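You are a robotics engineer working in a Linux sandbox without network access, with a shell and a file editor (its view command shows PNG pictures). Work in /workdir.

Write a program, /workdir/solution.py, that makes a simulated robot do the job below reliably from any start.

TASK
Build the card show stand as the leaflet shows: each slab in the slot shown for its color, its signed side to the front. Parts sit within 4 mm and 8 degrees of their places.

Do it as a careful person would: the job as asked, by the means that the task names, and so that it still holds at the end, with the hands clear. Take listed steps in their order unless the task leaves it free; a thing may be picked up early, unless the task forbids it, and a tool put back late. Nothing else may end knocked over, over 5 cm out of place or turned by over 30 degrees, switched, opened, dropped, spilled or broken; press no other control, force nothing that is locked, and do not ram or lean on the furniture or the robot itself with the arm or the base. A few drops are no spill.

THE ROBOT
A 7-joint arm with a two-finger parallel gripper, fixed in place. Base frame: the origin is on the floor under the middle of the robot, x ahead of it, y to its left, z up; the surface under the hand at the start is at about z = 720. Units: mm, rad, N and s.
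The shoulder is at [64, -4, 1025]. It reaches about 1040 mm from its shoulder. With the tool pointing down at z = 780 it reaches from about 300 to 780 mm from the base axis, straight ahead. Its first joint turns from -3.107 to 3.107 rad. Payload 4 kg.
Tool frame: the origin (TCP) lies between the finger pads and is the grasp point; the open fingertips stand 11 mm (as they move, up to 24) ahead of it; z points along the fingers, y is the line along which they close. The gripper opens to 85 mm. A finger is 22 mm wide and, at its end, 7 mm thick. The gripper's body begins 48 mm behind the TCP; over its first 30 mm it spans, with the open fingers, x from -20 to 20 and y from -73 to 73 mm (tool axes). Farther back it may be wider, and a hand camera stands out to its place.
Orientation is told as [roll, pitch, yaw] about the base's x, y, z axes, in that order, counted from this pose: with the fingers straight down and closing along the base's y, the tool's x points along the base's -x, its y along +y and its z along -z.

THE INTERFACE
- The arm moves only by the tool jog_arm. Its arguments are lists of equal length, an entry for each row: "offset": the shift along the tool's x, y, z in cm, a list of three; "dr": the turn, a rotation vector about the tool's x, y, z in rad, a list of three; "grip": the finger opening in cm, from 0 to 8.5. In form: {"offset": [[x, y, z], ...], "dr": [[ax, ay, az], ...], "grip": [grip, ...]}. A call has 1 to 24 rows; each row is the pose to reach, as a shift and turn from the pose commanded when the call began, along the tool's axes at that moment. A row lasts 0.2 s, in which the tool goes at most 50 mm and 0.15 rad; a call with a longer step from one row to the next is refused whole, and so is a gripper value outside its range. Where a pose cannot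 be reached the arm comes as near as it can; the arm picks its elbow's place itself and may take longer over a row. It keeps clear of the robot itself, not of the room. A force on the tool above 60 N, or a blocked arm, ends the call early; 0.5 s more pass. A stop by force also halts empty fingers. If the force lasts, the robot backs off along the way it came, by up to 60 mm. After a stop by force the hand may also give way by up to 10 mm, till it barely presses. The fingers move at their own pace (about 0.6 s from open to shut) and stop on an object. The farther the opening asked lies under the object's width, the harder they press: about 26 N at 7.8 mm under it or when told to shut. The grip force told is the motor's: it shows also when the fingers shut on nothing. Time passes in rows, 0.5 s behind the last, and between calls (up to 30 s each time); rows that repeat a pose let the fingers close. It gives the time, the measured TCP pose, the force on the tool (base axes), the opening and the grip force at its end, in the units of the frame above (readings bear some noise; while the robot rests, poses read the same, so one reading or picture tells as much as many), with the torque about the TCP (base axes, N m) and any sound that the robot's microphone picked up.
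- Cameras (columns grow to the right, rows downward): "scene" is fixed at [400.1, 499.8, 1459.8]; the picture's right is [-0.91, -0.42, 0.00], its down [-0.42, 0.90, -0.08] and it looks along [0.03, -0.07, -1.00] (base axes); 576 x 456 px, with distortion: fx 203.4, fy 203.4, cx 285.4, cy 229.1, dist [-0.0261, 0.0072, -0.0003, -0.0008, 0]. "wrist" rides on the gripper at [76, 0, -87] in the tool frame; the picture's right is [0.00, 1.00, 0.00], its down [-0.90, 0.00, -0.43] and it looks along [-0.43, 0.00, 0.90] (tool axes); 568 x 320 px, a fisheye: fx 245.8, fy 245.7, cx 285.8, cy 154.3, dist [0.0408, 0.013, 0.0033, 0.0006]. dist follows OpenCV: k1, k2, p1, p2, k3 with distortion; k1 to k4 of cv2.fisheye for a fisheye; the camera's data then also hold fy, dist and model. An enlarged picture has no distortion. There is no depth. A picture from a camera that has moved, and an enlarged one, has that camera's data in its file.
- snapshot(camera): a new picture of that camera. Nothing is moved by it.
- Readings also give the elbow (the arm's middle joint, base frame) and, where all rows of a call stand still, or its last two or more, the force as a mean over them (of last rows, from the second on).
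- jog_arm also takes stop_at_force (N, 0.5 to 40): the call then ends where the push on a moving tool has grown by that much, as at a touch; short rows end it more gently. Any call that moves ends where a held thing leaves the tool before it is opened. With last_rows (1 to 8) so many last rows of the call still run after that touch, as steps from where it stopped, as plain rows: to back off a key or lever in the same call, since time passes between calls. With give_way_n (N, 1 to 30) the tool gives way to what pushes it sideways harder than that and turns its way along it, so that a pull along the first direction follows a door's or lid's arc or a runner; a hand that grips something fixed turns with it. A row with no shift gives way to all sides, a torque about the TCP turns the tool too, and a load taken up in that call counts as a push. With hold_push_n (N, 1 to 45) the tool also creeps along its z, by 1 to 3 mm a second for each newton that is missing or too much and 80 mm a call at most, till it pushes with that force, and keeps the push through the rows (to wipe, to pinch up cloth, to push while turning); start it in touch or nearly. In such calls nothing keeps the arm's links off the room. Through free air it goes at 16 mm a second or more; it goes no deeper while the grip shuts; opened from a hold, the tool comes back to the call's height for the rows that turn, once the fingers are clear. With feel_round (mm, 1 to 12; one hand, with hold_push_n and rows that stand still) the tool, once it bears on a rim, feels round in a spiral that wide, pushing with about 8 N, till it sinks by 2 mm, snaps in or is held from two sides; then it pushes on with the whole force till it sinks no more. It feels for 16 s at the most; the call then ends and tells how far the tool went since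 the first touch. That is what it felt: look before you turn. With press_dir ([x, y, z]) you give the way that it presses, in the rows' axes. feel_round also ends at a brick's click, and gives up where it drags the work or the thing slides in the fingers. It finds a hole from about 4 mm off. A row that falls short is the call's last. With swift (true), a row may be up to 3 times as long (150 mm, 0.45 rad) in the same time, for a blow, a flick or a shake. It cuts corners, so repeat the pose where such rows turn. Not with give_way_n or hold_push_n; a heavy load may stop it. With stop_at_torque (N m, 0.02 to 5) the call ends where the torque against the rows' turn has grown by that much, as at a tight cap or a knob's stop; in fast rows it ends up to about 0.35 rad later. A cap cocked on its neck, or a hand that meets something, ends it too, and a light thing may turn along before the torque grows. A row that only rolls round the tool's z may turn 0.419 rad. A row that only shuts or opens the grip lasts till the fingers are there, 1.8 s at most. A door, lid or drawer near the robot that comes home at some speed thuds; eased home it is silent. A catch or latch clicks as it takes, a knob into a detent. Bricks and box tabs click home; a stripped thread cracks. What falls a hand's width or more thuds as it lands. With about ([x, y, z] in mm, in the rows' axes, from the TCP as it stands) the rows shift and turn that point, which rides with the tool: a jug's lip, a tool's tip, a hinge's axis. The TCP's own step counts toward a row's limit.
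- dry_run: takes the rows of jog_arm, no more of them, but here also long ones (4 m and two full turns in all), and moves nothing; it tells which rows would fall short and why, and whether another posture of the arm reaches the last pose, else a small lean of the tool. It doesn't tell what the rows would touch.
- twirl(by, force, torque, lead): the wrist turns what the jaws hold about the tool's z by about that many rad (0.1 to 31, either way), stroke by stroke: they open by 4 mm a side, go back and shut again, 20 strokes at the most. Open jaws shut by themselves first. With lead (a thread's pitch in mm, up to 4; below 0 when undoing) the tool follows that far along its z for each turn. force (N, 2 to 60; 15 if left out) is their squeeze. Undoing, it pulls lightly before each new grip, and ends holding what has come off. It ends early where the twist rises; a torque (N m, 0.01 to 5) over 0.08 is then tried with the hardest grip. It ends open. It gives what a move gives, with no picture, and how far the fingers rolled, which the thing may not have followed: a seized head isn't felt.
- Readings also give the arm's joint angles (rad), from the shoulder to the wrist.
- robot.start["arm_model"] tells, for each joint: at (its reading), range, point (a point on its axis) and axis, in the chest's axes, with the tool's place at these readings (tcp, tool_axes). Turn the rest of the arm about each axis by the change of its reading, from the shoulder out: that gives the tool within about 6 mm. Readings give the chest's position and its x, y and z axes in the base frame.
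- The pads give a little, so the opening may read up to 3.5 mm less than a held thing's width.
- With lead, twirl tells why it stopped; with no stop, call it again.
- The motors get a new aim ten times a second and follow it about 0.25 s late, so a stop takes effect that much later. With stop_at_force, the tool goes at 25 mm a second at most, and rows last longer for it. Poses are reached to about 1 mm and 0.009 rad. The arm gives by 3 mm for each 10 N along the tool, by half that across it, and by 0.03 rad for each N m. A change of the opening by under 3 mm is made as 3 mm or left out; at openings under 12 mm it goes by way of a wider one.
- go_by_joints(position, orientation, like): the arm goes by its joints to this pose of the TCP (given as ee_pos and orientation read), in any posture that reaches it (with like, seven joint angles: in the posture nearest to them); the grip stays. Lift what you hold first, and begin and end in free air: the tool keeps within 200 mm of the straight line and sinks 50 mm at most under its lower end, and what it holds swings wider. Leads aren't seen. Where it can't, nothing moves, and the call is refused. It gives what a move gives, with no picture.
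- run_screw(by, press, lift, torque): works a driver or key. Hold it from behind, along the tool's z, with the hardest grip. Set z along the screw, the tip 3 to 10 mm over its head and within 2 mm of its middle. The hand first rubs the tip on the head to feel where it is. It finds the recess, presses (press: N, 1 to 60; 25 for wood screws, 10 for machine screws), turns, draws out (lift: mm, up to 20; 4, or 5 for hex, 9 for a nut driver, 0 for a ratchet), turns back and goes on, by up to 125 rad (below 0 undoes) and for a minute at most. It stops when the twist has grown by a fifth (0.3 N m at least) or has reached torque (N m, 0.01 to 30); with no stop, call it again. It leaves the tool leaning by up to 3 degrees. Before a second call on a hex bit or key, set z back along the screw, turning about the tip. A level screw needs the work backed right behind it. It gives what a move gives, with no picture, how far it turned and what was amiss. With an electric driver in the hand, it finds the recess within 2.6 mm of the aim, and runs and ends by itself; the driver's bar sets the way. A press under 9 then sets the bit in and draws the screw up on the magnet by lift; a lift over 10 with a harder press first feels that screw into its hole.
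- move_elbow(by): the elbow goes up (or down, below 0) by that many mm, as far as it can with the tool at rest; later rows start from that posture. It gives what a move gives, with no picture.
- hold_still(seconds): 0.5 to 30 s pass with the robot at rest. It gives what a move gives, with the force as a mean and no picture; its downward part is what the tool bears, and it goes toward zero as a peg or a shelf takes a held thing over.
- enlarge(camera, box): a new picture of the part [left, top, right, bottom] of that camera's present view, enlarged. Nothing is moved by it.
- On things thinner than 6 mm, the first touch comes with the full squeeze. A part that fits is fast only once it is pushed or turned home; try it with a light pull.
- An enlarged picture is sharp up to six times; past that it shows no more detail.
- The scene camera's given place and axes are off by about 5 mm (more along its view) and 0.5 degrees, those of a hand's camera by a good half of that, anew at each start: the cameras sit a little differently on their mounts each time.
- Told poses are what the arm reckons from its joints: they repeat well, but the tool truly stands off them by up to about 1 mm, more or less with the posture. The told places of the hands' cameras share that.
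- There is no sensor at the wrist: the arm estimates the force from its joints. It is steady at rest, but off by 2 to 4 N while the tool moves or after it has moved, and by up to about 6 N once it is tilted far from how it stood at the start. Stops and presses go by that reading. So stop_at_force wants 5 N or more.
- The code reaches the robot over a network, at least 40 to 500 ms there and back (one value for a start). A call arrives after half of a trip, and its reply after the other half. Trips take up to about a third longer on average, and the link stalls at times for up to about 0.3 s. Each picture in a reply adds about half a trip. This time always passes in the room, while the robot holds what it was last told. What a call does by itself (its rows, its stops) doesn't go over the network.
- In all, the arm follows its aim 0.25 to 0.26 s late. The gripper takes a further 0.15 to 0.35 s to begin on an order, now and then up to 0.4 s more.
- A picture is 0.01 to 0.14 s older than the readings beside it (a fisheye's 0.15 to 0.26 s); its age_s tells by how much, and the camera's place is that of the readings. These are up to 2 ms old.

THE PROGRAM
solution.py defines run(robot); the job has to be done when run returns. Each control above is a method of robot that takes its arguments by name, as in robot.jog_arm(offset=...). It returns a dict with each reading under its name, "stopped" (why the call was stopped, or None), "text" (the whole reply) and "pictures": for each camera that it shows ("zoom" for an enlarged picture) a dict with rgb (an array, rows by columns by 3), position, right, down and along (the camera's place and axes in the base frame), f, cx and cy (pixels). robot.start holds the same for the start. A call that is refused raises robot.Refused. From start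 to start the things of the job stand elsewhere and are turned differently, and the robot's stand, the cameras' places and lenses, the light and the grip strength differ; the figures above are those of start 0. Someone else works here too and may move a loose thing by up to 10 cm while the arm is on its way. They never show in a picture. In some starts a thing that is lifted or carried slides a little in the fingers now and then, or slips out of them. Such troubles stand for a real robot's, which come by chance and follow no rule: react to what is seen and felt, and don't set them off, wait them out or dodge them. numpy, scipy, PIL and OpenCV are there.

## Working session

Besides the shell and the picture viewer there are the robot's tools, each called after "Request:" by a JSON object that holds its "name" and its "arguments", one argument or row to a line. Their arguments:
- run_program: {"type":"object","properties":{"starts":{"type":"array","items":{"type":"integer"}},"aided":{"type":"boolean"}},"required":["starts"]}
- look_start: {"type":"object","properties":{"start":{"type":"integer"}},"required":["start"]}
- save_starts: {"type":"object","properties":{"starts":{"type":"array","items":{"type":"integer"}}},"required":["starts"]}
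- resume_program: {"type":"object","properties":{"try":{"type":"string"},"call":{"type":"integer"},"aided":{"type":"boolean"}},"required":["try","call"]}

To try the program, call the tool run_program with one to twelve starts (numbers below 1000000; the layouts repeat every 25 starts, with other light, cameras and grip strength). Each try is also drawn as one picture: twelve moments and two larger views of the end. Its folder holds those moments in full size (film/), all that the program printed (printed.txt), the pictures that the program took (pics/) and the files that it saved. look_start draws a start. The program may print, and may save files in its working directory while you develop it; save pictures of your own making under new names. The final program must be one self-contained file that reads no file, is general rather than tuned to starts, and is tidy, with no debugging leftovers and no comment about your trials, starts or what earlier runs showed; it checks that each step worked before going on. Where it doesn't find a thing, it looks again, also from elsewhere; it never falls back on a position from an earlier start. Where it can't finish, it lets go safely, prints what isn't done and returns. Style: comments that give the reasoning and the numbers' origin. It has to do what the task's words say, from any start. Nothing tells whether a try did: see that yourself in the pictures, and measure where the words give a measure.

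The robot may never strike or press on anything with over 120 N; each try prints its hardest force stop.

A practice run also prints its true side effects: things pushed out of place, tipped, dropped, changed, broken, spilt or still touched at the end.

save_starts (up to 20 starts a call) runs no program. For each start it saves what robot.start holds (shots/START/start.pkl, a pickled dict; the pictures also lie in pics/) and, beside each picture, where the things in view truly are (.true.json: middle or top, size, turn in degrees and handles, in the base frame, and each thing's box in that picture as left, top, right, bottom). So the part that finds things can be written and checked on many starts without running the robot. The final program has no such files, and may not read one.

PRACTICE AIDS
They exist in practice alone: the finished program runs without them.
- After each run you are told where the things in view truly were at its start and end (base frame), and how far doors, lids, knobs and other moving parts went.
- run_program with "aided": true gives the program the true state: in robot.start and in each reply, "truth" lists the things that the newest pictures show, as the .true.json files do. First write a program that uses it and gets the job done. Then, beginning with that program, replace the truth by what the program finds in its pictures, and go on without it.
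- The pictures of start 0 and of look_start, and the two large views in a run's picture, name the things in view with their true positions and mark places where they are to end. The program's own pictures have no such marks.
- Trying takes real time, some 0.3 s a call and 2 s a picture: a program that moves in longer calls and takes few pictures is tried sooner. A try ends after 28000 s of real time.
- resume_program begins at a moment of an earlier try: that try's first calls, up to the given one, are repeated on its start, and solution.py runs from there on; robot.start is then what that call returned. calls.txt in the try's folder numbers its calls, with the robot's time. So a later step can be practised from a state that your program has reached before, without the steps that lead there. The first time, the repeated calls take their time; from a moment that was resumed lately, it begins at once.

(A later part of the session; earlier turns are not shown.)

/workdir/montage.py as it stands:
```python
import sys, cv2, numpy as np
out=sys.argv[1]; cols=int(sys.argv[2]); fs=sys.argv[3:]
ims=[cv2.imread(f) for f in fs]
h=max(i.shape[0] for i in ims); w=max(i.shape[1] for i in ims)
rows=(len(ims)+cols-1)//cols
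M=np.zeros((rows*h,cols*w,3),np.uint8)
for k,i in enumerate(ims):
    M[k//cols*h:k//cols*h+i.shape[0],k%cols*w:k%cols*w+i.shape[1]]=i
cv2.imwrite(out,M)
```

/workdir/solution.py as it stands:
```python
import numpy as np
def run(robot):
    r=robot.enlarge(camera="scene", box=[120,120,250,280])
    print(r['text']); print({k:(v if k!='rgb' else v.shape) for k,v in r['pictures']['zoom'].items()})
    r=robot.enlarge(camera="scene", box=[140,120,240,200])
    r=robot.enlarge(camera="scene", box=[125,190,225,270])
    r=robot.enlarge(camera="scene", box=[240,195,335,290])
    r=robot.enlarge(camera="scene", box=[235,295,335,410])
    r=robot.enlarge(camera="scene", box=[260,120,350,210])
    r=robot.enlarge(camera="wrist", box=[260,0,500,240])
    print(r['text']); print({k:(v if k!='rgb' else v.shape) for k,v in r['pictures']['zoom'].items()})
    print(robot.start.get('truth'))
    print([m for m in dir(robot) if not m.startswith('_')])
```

View /workdir/pics/m.png

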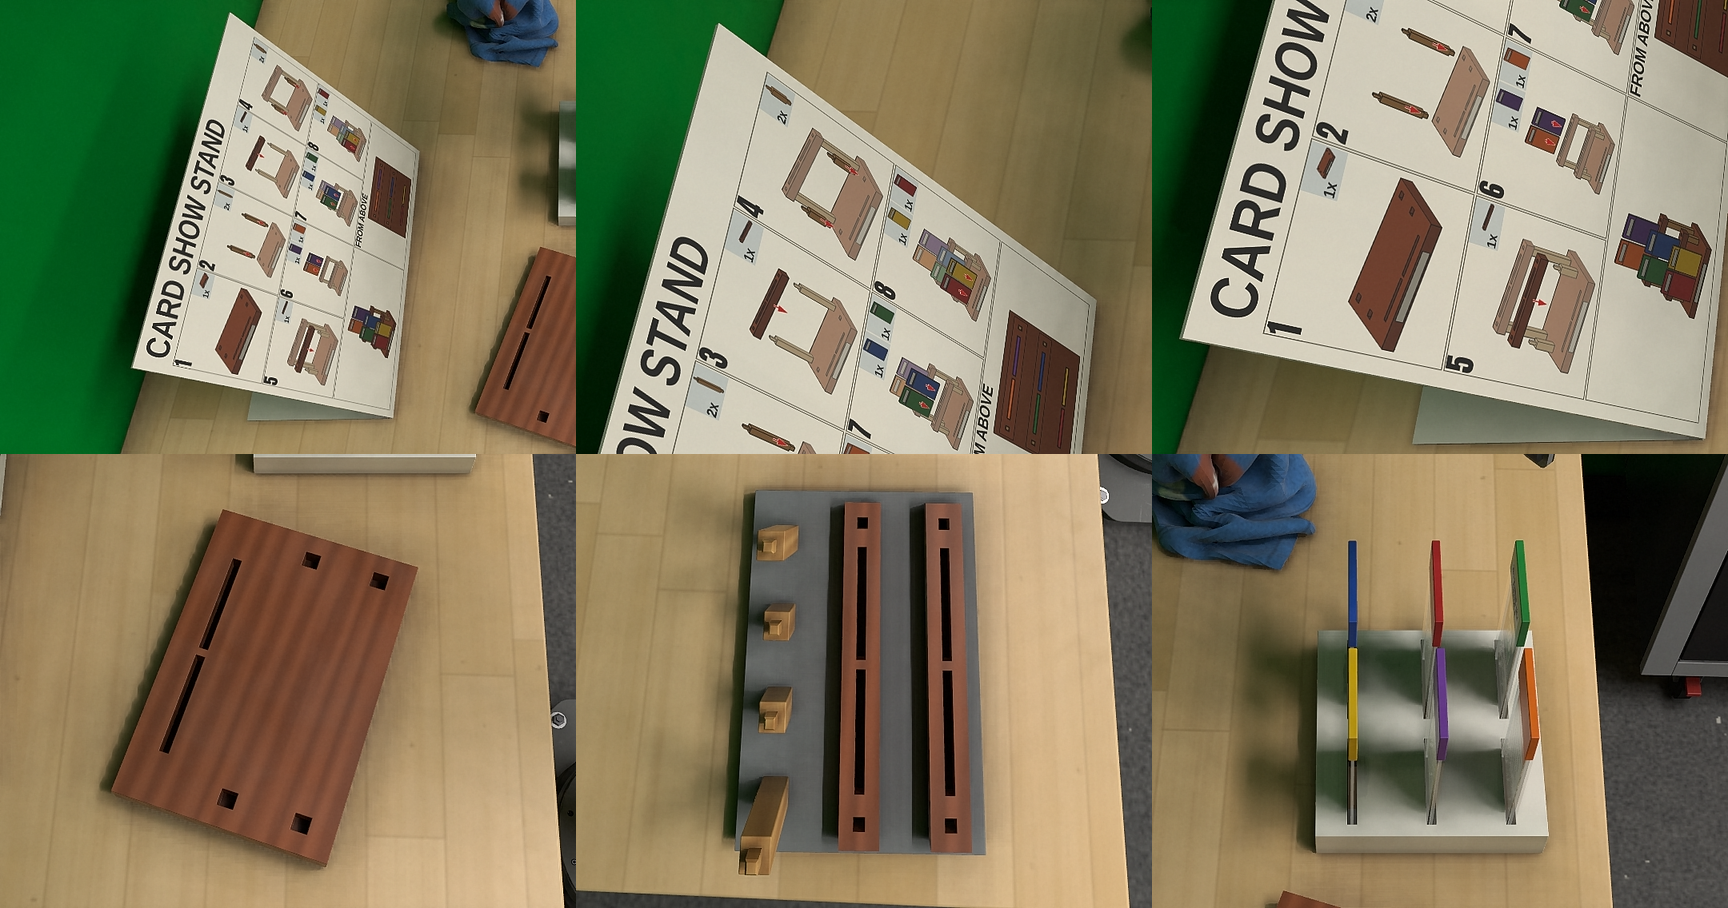

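View /workdir/runs/003_start1/pics/007_zoom.png

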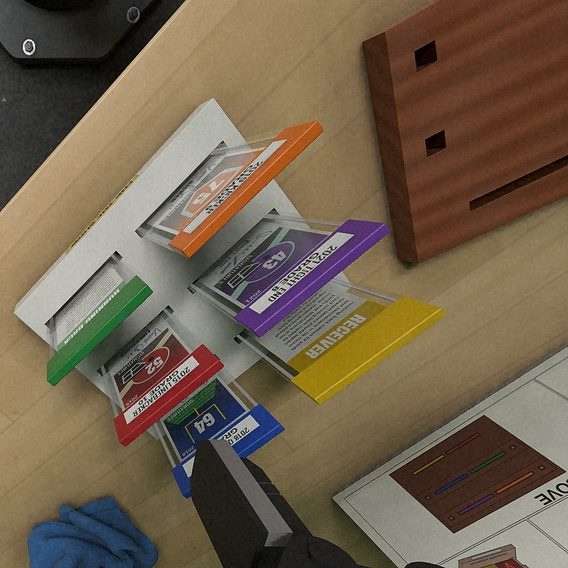

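View /workdir/runs/003_start1/film.png

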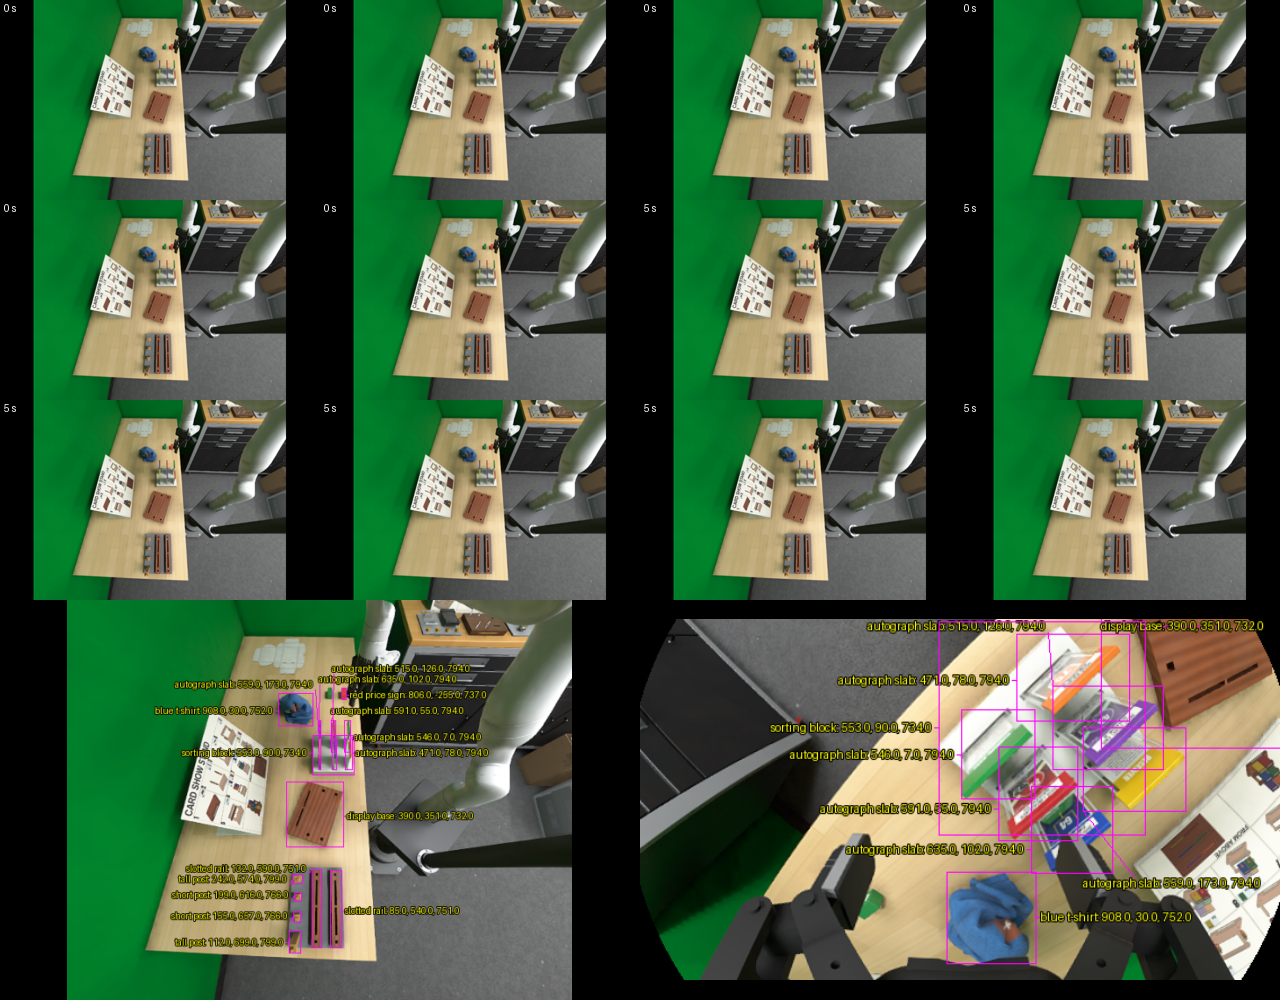

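```bash
cd /workdir; cat > truthsum.py <<'E'
import json,pickle,numpy as np,sys,glob
for s in sorted(int(x.split('/')[1]) for x in glob.glob('shots/*')):
    d=pickle.load(open(f'shots/{s}/start.pkl','rb'))
    T={}
    for c in ['scene','wrist']:
        for t in json.load(open(f'shots/{s}/pics/000_{c}.true.json'))['things']:
            T[(t['name'],tuple(t['centre']))]=t
    print('START',s,d['ee_pos'],d['orientation'],d['chest position'],np.round(d['joint angles'],2), 'cam',d['pictures']['scene']['position'],d['pictures']['scene']['f'],d['pictures']['scene']['rgb'].shape,d['pictures']['wrist']['f'])
    for t in T.values():
        if t['name'] not in ('autograph slab','short post','tall post','slotted rail'): print('   ',t['name'],t['centre'],t.get('size'),t.get('yaw'),t.get('foot_top_z'))
    print('    slabs',[(t['centre'][:2],t['yaw']) for t in T.values() if t['name']=='autograph slab'])
    print('    posts',[(t['centre'],t['size'][2]) for t in T.values() if 'post' in t['name']])
    print('    rails',[(t['centre'],t['yaw'],t['size']) for t in T.values() if 'rail' in t['name']])
E
python3 truthsum.py
```

```text
START 0 [325.6, 298.8, 1043.9] [0.0, 0.0, 0.0] [-0.0, 0.0, 1024.9] [ 0.75  0.23 -0.11  1.6   0.03  1.31  2.27] cam [ 400.1  499.8 1459.8] 203.4 (456, 576, 3) 245.8
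    display base [441.0, 252.0, 732.0] [250.0, 170.0, 24.0] -41.0 [720.0, 744.0]
    foam block [192.0, 519.0, 730.0] [256.0, 190.0, 20.0] -52.0 [720.0, 740.0]
    slabs [([635.0, -11.0], -56.0), ([631.0, 111.0], 124.0), ([581.0, -47.0], 124.0), ([689.0, 25.0], -56.0), ([523.0, 39.0], -56.0), ([577.0, 75.0], -56.0)]
    posts [([263.0, 536.0, 766.0], 83.0), ([226.0, 583.0, 766.0], 83.0), ([299.0, 488.0, 799.0], 148.0), ([189.0, 631.0, 799.0], 148.0)]
    rails [([139.0, 478.0, 751.0], -52.0, [238.0, 30.0, 22.0]), ([193.0, 520.0, 751.0], -52.0, [238.0, 30.0, 22.0])]
START 1 [543.3, -19.8, 992.8] [0.0, -0.002, 0.0] [0.0, 0.0, 1024.7] [ 0.44  0.52  0.78  1.46 -0.37  1.31 -2.77] cam [ 221.   499.2 1460. ] 201.2 (456, 576, 3) 245.8
    display base [390.0, 351.0, 732.0] [250.0, 170.0, 24.0] 118.0 [720.0, 744.0]
    sorting block [553.0, 90.0, 734.0] [210.0, 190.0, 28.0] -43.0 [720.0, 748.0]
    red price sign [806.0, -255.0, 737.0] [54.0, 26.0, 34.0] -45.0 [720.0, 754.0]
    blue t-shirt [908.0, 30.0, 752.0] None None None
    slabs [([591.0, 55.0], -43.0), ([559.0, 173.0], 137.0), ([546.0, 7.0], 137.0), ([635.0, 102.0], -43.0), ([471.0, 78.0], -43.0), ([515.0, 126.0], -43.0)]
    posts [([199.0, 616.0, 766.0], 83.0), ([155.0, 657.0, 766.0], 83.0), ([242.0, 574.0, 799.0], 148.0), ([112.0, 699.0, 799.0], 148.0)]
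    rails [([85.0, 540.0, 751.0], -44.0, [238.0, 30.0, 22.0]), ([132.0, 590.0, 751.0], -44.0, [238.0, 30.0, 22.0])]
START 2 [325.2, 357.1, 988.6] [0.0, 0.0, 0.002] [-0.1, 0.1, 1024.6] [ 0.85  0.38 -0.11  1.58  0.04  1.18  2.17] cam [ 399.9  648.5 1460.2] 308.4 (456, 576, 3) 245.8
    display base [431.0, 270.0, 732.0] [250.0, 170.0, 24.0] 141.0 [720.0, 744.0]
    foam block [252.0, 502.0, 730.0] [256.0, 190.0, 20.0] -41.0 [720.0, 740.0]
    slabs [([739.0, 6.0], -41.0), ([703.0, 124.0], 139.0), ([696.0, -43.0], 139.0), ([782.0, 55.0], -41.0), ([618.0, 26.0], -41.0), ([661.0, 75.0], -41.0)]
    posts [([318.0, 532.0, 766.0], 83.0), ([273.0, 572.0, 766.0], 83.0), ([363.0, 492.0, 799.0], 148.0), ([228.0, 611.0, 799.0], 148.0)]
    rails [([208.0, 452.0, 751.0], -41.0, [238.0, 30.0, 22.0]), ([253.0, 503.0, 751.0], -41.0, [238.0, 30.0, 22.0])]
START 3 [539.6, -68.3, 1016.6] [0.0, -0.002, 0.0] [-0.1, 0.1, 1024.4] [ 0.33  0.51  0.77  1.4  -0.35  1.37 -2.69] cam [  62.2  503.9 1288.2] 201.2 (456, 576, 3) 245.8
    display base [411.0, 347.0, 732.0] [250.0, 170.0, 24.0] -159.0 [720.0, 744.0]
    sorting block [652.0, 41.0, 734.0] [210.0, 190.0, 28.0] -53.0 [720.0, 748.0]
    slabs [([683.0, 0.0], -53.0), ([672.0, 122.0], 127.0), ([632.0, -40.0], 127.0), ([735.0, 39.0], -53.0), ([568.0, 43.0], -53.0), ([620.0, 82.0], -53.0)]
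    posts [([274.0, 612.0, 766.0], 83.0), ([234.0, 657.0, 766.0], 83.0), ([314.0, 568.0, 799.0], 148.0), ([194.0, 702.0, 799.0], 148.0)]
    rails [([155.0, 546.0, 751.0], -48.0, [238.0, 30.0, 22.0]), ([205.0, 591.0, 751.0], -48.0, [238.0, 30.0, 22.0])]
START 4 [354.2, 293.8, 1024.1] [0.0, -0.002, 0.0] [0.0, 0.0, 1024.8] [ 0.74  0.28 -0.06  1.6   0.02  1.26  2.34] cam [ 221.7  649.2 1300.3] 205.2 (456, 576, 3) 245.8
    display base [515.0, 371.0, 732.0] [250.0, 170.0, 24.0] 78.0 [720.0, 744.0]
    foam block [282.0, 623.0, 730.0] [256.0, 190.0, 20.0] -40.0 [720.0, 740.0]
    slabs [([779.0, 87.0], -41.0), ([743.0, 205.0], 139.0), ([736.0, 38.0], 139.0), ([821.0, 136.0], -41.0), ([658.0, 107.0], -41.0), ([700.0, 156.0], -41.0)]
    posts [([347.0, 655.0, 766.0], 83.0), ([301.0, 693.0, 766.0], 83.0), ([393.0, 616.0, 799.0], 148.0), ([255.0, 731.0, 799.0], 148.0)]
    rails [([239.0, 572.0, 751.0], -40.0, [238.0, 30.0, 22.0]), ([282.0, 624.0, 751.0], -40.0, [238.0, 30.0, 22.0])]
START 5 [476.7, 260.7, 1002.7] [0.0, 0.0, 0.0] [-0.0, -0.2, 1025.0] [ 0.34  0.5  -0.35  1.38  0.17  1.3   2.44] cam [  51.9  499.9 1300.3] 234.6 (456, 576, 3) 245.8
    display base [455.0, 338.0, 732.0] [250.0, 170.0, 24.0] 163.0 [720.0, 744.0]
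    sorting block [648.0, 80.0, 734.0] [210.0, 190.0, 28.0] -42.0 [720.0, 748.0]
    slabs [([687.0, 45.0], -42.0), ([653.0, 163.0], 138.0), ([644.0, -4.0], 138.0), ([731.0, 93.0], -42.0), ([566.0, 66.0], -42.0), ([610.0, 114.0], -42.0)]
    posts [([279.0, 594.0, 766.0], 83.0), ([236.0, 635.0, 766.0], 83.0), ([323.0, 553.0, 799.0], 148.0), ([192.0, 676.0, 799.0], 148.0)]
    rails [([167.0, 517.0, 751.0], -43.0, [238.0, 30.0, 22.0]), ([213.0, 567.0, 751.0], -43.0, [238.0, 30.0, 22.0])]
START 6 [470.3, 272.3, 1022.7] [0.0, 0.0, 0.002] [-0.0, 0.1, 1024.9] [ 0.41  0.48 -0.28  1.33  0.13  1.35  2.45] cam [ 399.9  648.6 1300.1] 201.2 (456, 576, 3) 245.8
    display base [442.0, 325.0, 732.0] [250.0, 170.0, 24.0] 138.0 [720.0, 744.0]
    sorting block [668.0, 124.0, 734.0] [210.0, 190.0, 28.0] -68.0 [720.0, 748.0]
    slabs [([688.0, 76.0], -68.0), ([708.0, 197.0], 112.0), ([628.0, 51.0], 112.0), ([748.0, 101.0], -68.0), ([588.0, 147.0], -68.0), ([648.0, 172.0], -68.0)]
    posts [([304.0, 631.0, 766.0], 83.0), ([253.0, 662.0, 766.0], 83.0), ([355.0, 599.0, 799.0], 148.0), ([202.0, 694.0, 799.0], 148.0)]
    rails [([208.0, 534.0, 751.0], -32.0, [238.0, 30.0, 22.0]), ([244.0, 591.0, 751.0], -32.0, [238.0, 30.0, 22.0])]
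START 7 [511.0, 184.0, 982.1] [-0.002, 0.0, 0.0] [0.1, 0.0, 1024.8] [-0.03  0.57 -0.69  1.43  0.37  1.28  2.45] cam [  52.5  500.8 1300.9] 236.8 (456, 576, 3) 245.8
    display base [556.0, 391.0, 732.0] [250.0, 170.0, 24.0] -34.0 [720.0, 744.0]
    sorting block [704.0, 152.0, 734.0] [210.0, 190.0, 28.0] -39.0 [720.0, 748.0]
    slabs [([745.0, 119.0], -39.0), ([704.0, 235.0], 141.0), ([704.0, 69.0], 141.0), ([785.0, 170.0], -39.0), ([623.0, 134.0], -39.0), ([664.0, 184.0], -39.0)]
    posts [([362.0, 630.0, 766.0], 83.0), ([316.0, 669.0, 766.0], 83.0), ([407.0, 591.0, 799.0], 148.0), ([270.0, 707.0, 799.0], 148.0)]
    rails [([253.0, 548.0, 751.0], -40.0, [238.0, 30.0, 22.0]), ([297.0, 600.0, 751.0], -40.0, [238.0, 30.0, 22.0])]
START 8 [191.7, 417.8, 1009.1] [0.0, -0.002, 0.002] [-0.1, 0.1, 1024.9] [ 1.21  0.35 -0.08  1.56  0.03  1.24  1.85] cam [ 399.5  499.6 1299.9] 201.2 (456, 576, 3) 245.8
    display base [445.0, 320.0, 732.0] [250.0, 170.0, 24.0] -147.0 [720.0, 744.0]
    foam block [204.0, 580.0, 730.0] [256.0, 190.0, 20.0] -49.0 [720.0, 740.0]
    slabs [([677.0, 37.0], -42.0), ([642.0, 154.0], 138.0), ([633.0, -12.0], 138.0), ([720.0, 85.0], -42.0), ([556.0, 57.0], -42.0), ([599.0, 105.0], -42.0)]
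    posts [([274.0, 600.0, 766.0], 83.0), ([235.0, 646.0, 766.0], 83.0), ([313.0, 555.0, 799.0], 148.0), ([196.0, 691.0, 799.0], 148.0)]
    rails [([153.0, 536.0, 751.0], -49.0, [238.0, 30.0, 22.0]), ([205.0, 581.0, 751.0], -49.0, [238.0, 30.0, 22.0])]
START 9 [144.1, 436.9, 977.3] [0.002, 0.0, 0.0] [-0.1, 0.0, 1024.8] [ 1.38  0.38 -0.    1.61  0.    1.15  1.76] cam [ 399.2  648.9 1300. ] 230.1 (456, 576, 3) 245.8
    display base [439.0, 334.0, 732.0] [250.0, 170.0, 24.0] -61.0 [720.0, 744.0]
    foam block [209.0, 580.0, 730.0] [256.0, 190.0, 20.0] -49.0 [720.0, 740.0]
    slabs [([666.0, 11.0], -65.0), ([682.0, 133.0], 115.0), ([607.0, -16.0], 115.0), ([725.0, 39.0], -65.0), ([564.0, 79.0], -65.0), ([623.0, 106.0], -65.0)]
    posts [([278.0, 600.0, 766.0], 83.0), ([239.0, 646.0, 766.0], 83.0), ([317.0, 555.0, 799.0], 148.0), ([200.0, 691.0, 799.0], 148.0)]
    rails [([158.0, 537.0, 751.0], -49.0, [238.0, 30.0, 22.0]), ([209.0, 581.0, 751.0], -49.0, [238.0, 30.0, 22.0])]
START 10 [247.8, 411.0, 979.8] [0.0, 0.0, 0.0] [-0.2, 0.2, 1024.8] [ 1.13  0.4  -0.01  1.58  0.    1.17  2.  ] cam [ 399.8  499.2 1459.9] 253.2 (456, 576, 3) 245.8
    display base [437.0, 305.0, 732.0] [250.0, 170.0, 24.0] -42.0 [720.0, 744.0]
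    foam block [204.0, 569.0, 730.0] [256.0, 190.0, 20.0] -48.0 [720.0, 740.0]
    slabs [([685.0, 60.0], -39.0), ([646.0, 177.0], 141.0), ([644.0, 10.0], 141.0), ([726.0, 111.0], -39.0), ([563.0, 76.0], -39.0), ([605.0, 127.0], -39.0)]
    posts [([273.0, 591.0, 766.0], 83.0), ([233.0, 636.0, 766.0], 83.0), ([313.0, 546.0, 799.0], 148.0), ([193.0, 680.0, 799.0], 148.0)]
    rails [([154.0, 524.0, 751.0], -48.0, [238.0, 30.0, 22.0]), ([204.0, 570.0, 751.0], -48.0, [238.0, 30.0, 22.0])]
START 11 [81.9, 452.6, 1007.0] [-0.002, 0.002, 0.0] [0.1, 0.1, 1024.9] [ 1.48  0.38 -0.06  1.51  0.02  1.25  1.6 ] cam [ 399.4  498.9 1460. ] 260.3 (456, 576, 3) 245.8
    display base [424.0, 350.0, 732.0] [250.0, 170.0, 24.0] -99.0 [720.0, 744.0]
    foam block [211.0, 567.0, 730.0] [256.0, 190.0, 20.0] -48.0 [720.0, 740.0]
    slabs [([624.0, 52.0], -46.0), ([598.0, 172.0], 134.0), ([577.0, 7.0], 134.0), ([671.0, 97.0], -46.0), ([505.0, 82.0], -46.0), ([552.0, 127.0], -46.0)]
    posts [([280.0, 588.0, 766.0], 83.0), ([240.0, 633.0, 766.0], 83.0), ([320.0, 544.0, 799.0], 148.0), ([200.0, 678.0, 799.0], 148.0)]
    rails [([161.0, 522.0, 751.0], -48.0, [238.0, 30.0, 22.0]), ([212.0, 567.0, 751.0], -48.0, [238.0, 30.0, 22.0])]
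```

```bash
cd /workdir; cat > cam.py <<'E'
import numpy as np, cv2, json
def load(png):
    d=json.load(open(png[:-4]+'.json'))
    d={k:(np.array(v,float) if isinstance(v,list) else v) for k,v in d.items()}
    d['rgb']=cv2.imread(png)[:,:,::-1].copy()
    return d
def axes(p): return np.array([p['right'],p['down'],p['along']],float)
def project(p,P):
    P=np.atleast_2d(np.asarray(P,float))
    c=(P-p['position'])@axes(p).T
    fy=p.get('fy',p['f'])
    if p.get('model')=='fisheye':
        r=np.hypot(c[:,0],c[:,1])+1e-12; th=np.arctan2(r,c[:,2]); k=p['dist']
        td=th*(1+k[0]*th**2+k[1]*th**4+k[2]*th**6+k[3]*th**8)
        x,y=c[:,0]*td/r,c[:,1]*td/r
    else:
        x,y=c[:,0]/c[:,2],c[:,1]/c[:,2]
        if 'dist' in p:
            k1,k2,p1,p2,k3=p['dist']; r2=x*x+y*y; s=1+k1*r2+k2*r2**2+k3*r2**3
            x,y=x*s+2*p1*x*y+p2*(r2+2*x*x),y*s+p1*(r2+2*y*y)+2*p2*x*y
    return np.stack([x*p['f']+p['cx'],y*fy+p['cy']],1)
def rays(p,uv):
    uv=np.atleast_2d(np.asarray(uv,float))
    K=np.array([[p['f'],0,p['cx']],[0,p.get('fy',p['f']),p['cy']],[0,0,1]])
    if p.get('model')=='fisheye': n=cv2.fisheye.undistortPoints(uv[:,None],K,np.array(p['dist'],float))[:,0]
    elif 'dist' in p: n=cv2.undistortPoints(uv[:,None],K,np.array(p['dist'],float))[:,0]
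    else: n=(uv-[p['cx'],p['cy']])/p['f']
    d=np.c_[n,np.ones(len(n))]@axes(p)
    return d/np.linalg.norm(d,axis=1,keepdims=True)
def onplane(p,uv,z):
    d=rays(p,uv); t=(z-p['position'][2])/d[:,2]
    return p['position']+d*t[:,None]
def ortho(p,c,yaw,z,w,h,res):
    u=np.array([np.cos(yaw),np.sin(yaw),0]); v=np.array([-np.sin(yaw),np.cos(yaw),0])
    xs=np.arange(-w/2,w/2+1e-6,res); ys=-np.arange(-h/2,h/2+1e-6,res)
    X,Y=np.meshgrid(xs,ys)
    P=np.array([c[0],c[1],z])+X.reshape(-1,1)*u+Y.reshape(-1,1)*v
    uv=project(p,P).astype(np.float32)
    return cv2.remap(p['rgb'],uv[:,0].reshape(X.shape),uv[:,1].reshape(X.shape),cv2.INTER_CUBIC)
E
python3 -c "
from cam import *
ims=[]
for s in range(12):
    p=load(f'shots/{s}/pics/000_scene.png')
    o=ortho(p,[550,450],-np.pi/4,740,1300,1100,2.5)
    cv2.imwrite(f'pics/o{s}.png',o[:,:,::-1])
p=load('runs/003_start1/pics/001_zoom.png')
print(onplane(p,[[392,417],[418,150],[248,420]],720))
"
python3 montage.py pics/m.png 3 $(for i in 0 1 2 3 4 5 6 7 8 9 10 11; do echo pics/o$i.png; done)
```

```text
[[480.14988249 581.08594789 720.        ]
 [793.03345709 298.01524326 720.        ]
 [606.11009324 721.2839505  720.        ]]
```

View /workdir/pics/m.png

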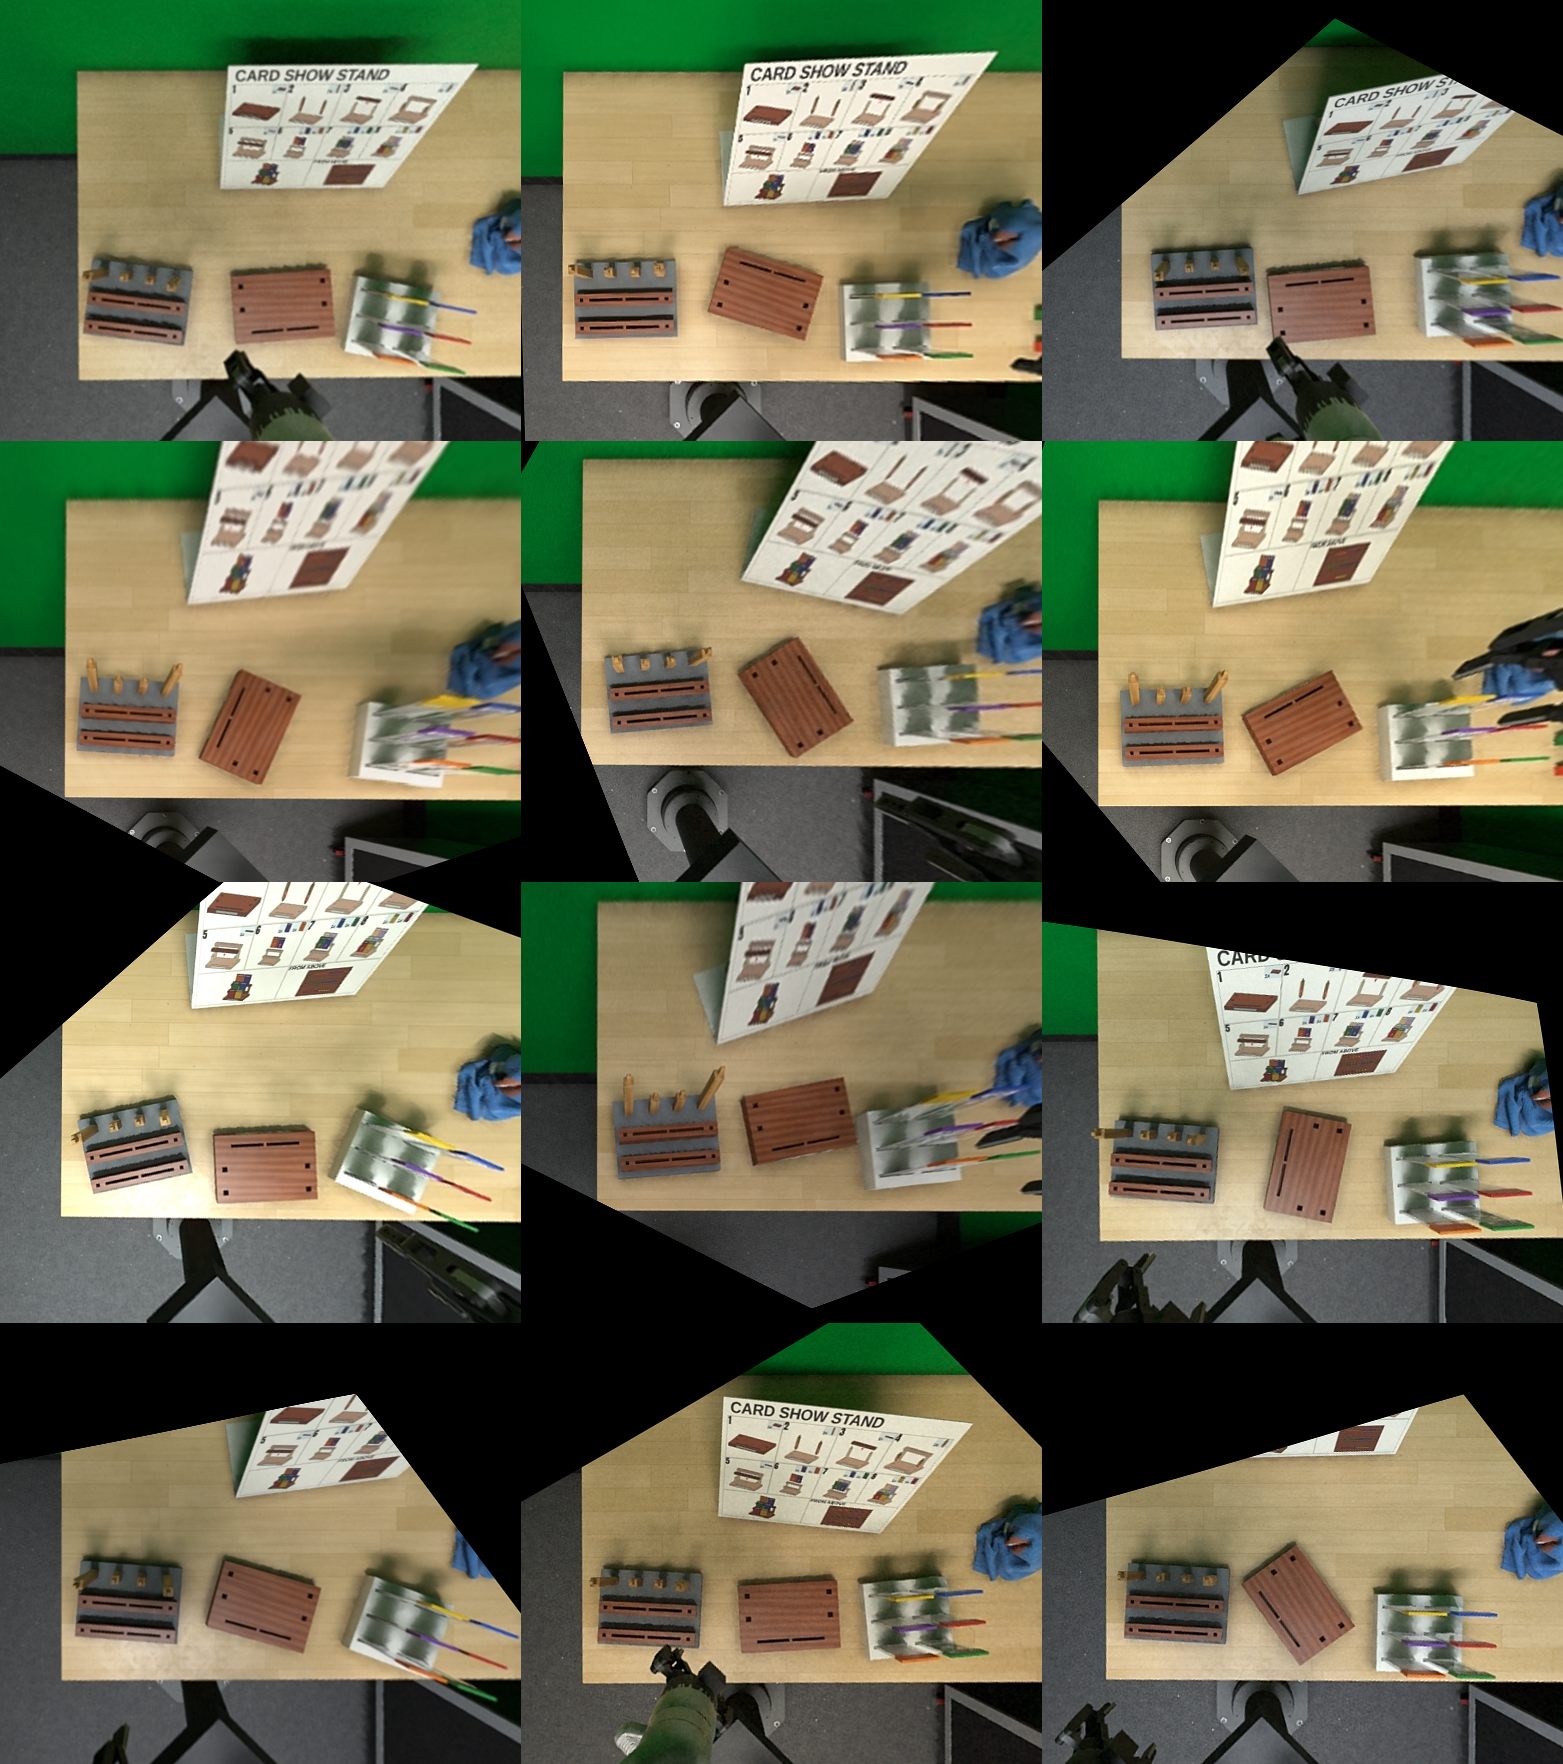

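```bash
cd /workdir; (cat cam.py; cat <<'E'
def run(robot):
    p=robot.start['pictures']['scene']
    H,W=p['rgb'].shape[:2]
    def zoom(P):
        uv=project(p,P); lo=np.clip(uv.min(0),0,[W-20,H-20]); hi=np.clip(uv.max(0),lo+20,[W,H])
        return robot.enlarge(camera='scene',box=[int(lo[0]),int(lo[1]),int(hi[0]),int(hi[1])])
    zoom([[650,430,720],[830,270,720],[700,520,850],[900,350,850]])
    zoom([[480,600,720],[830,270,720],[640,760,1000],[960,460,1000]])
E
) > solution.py
```

```text
(no output)
```

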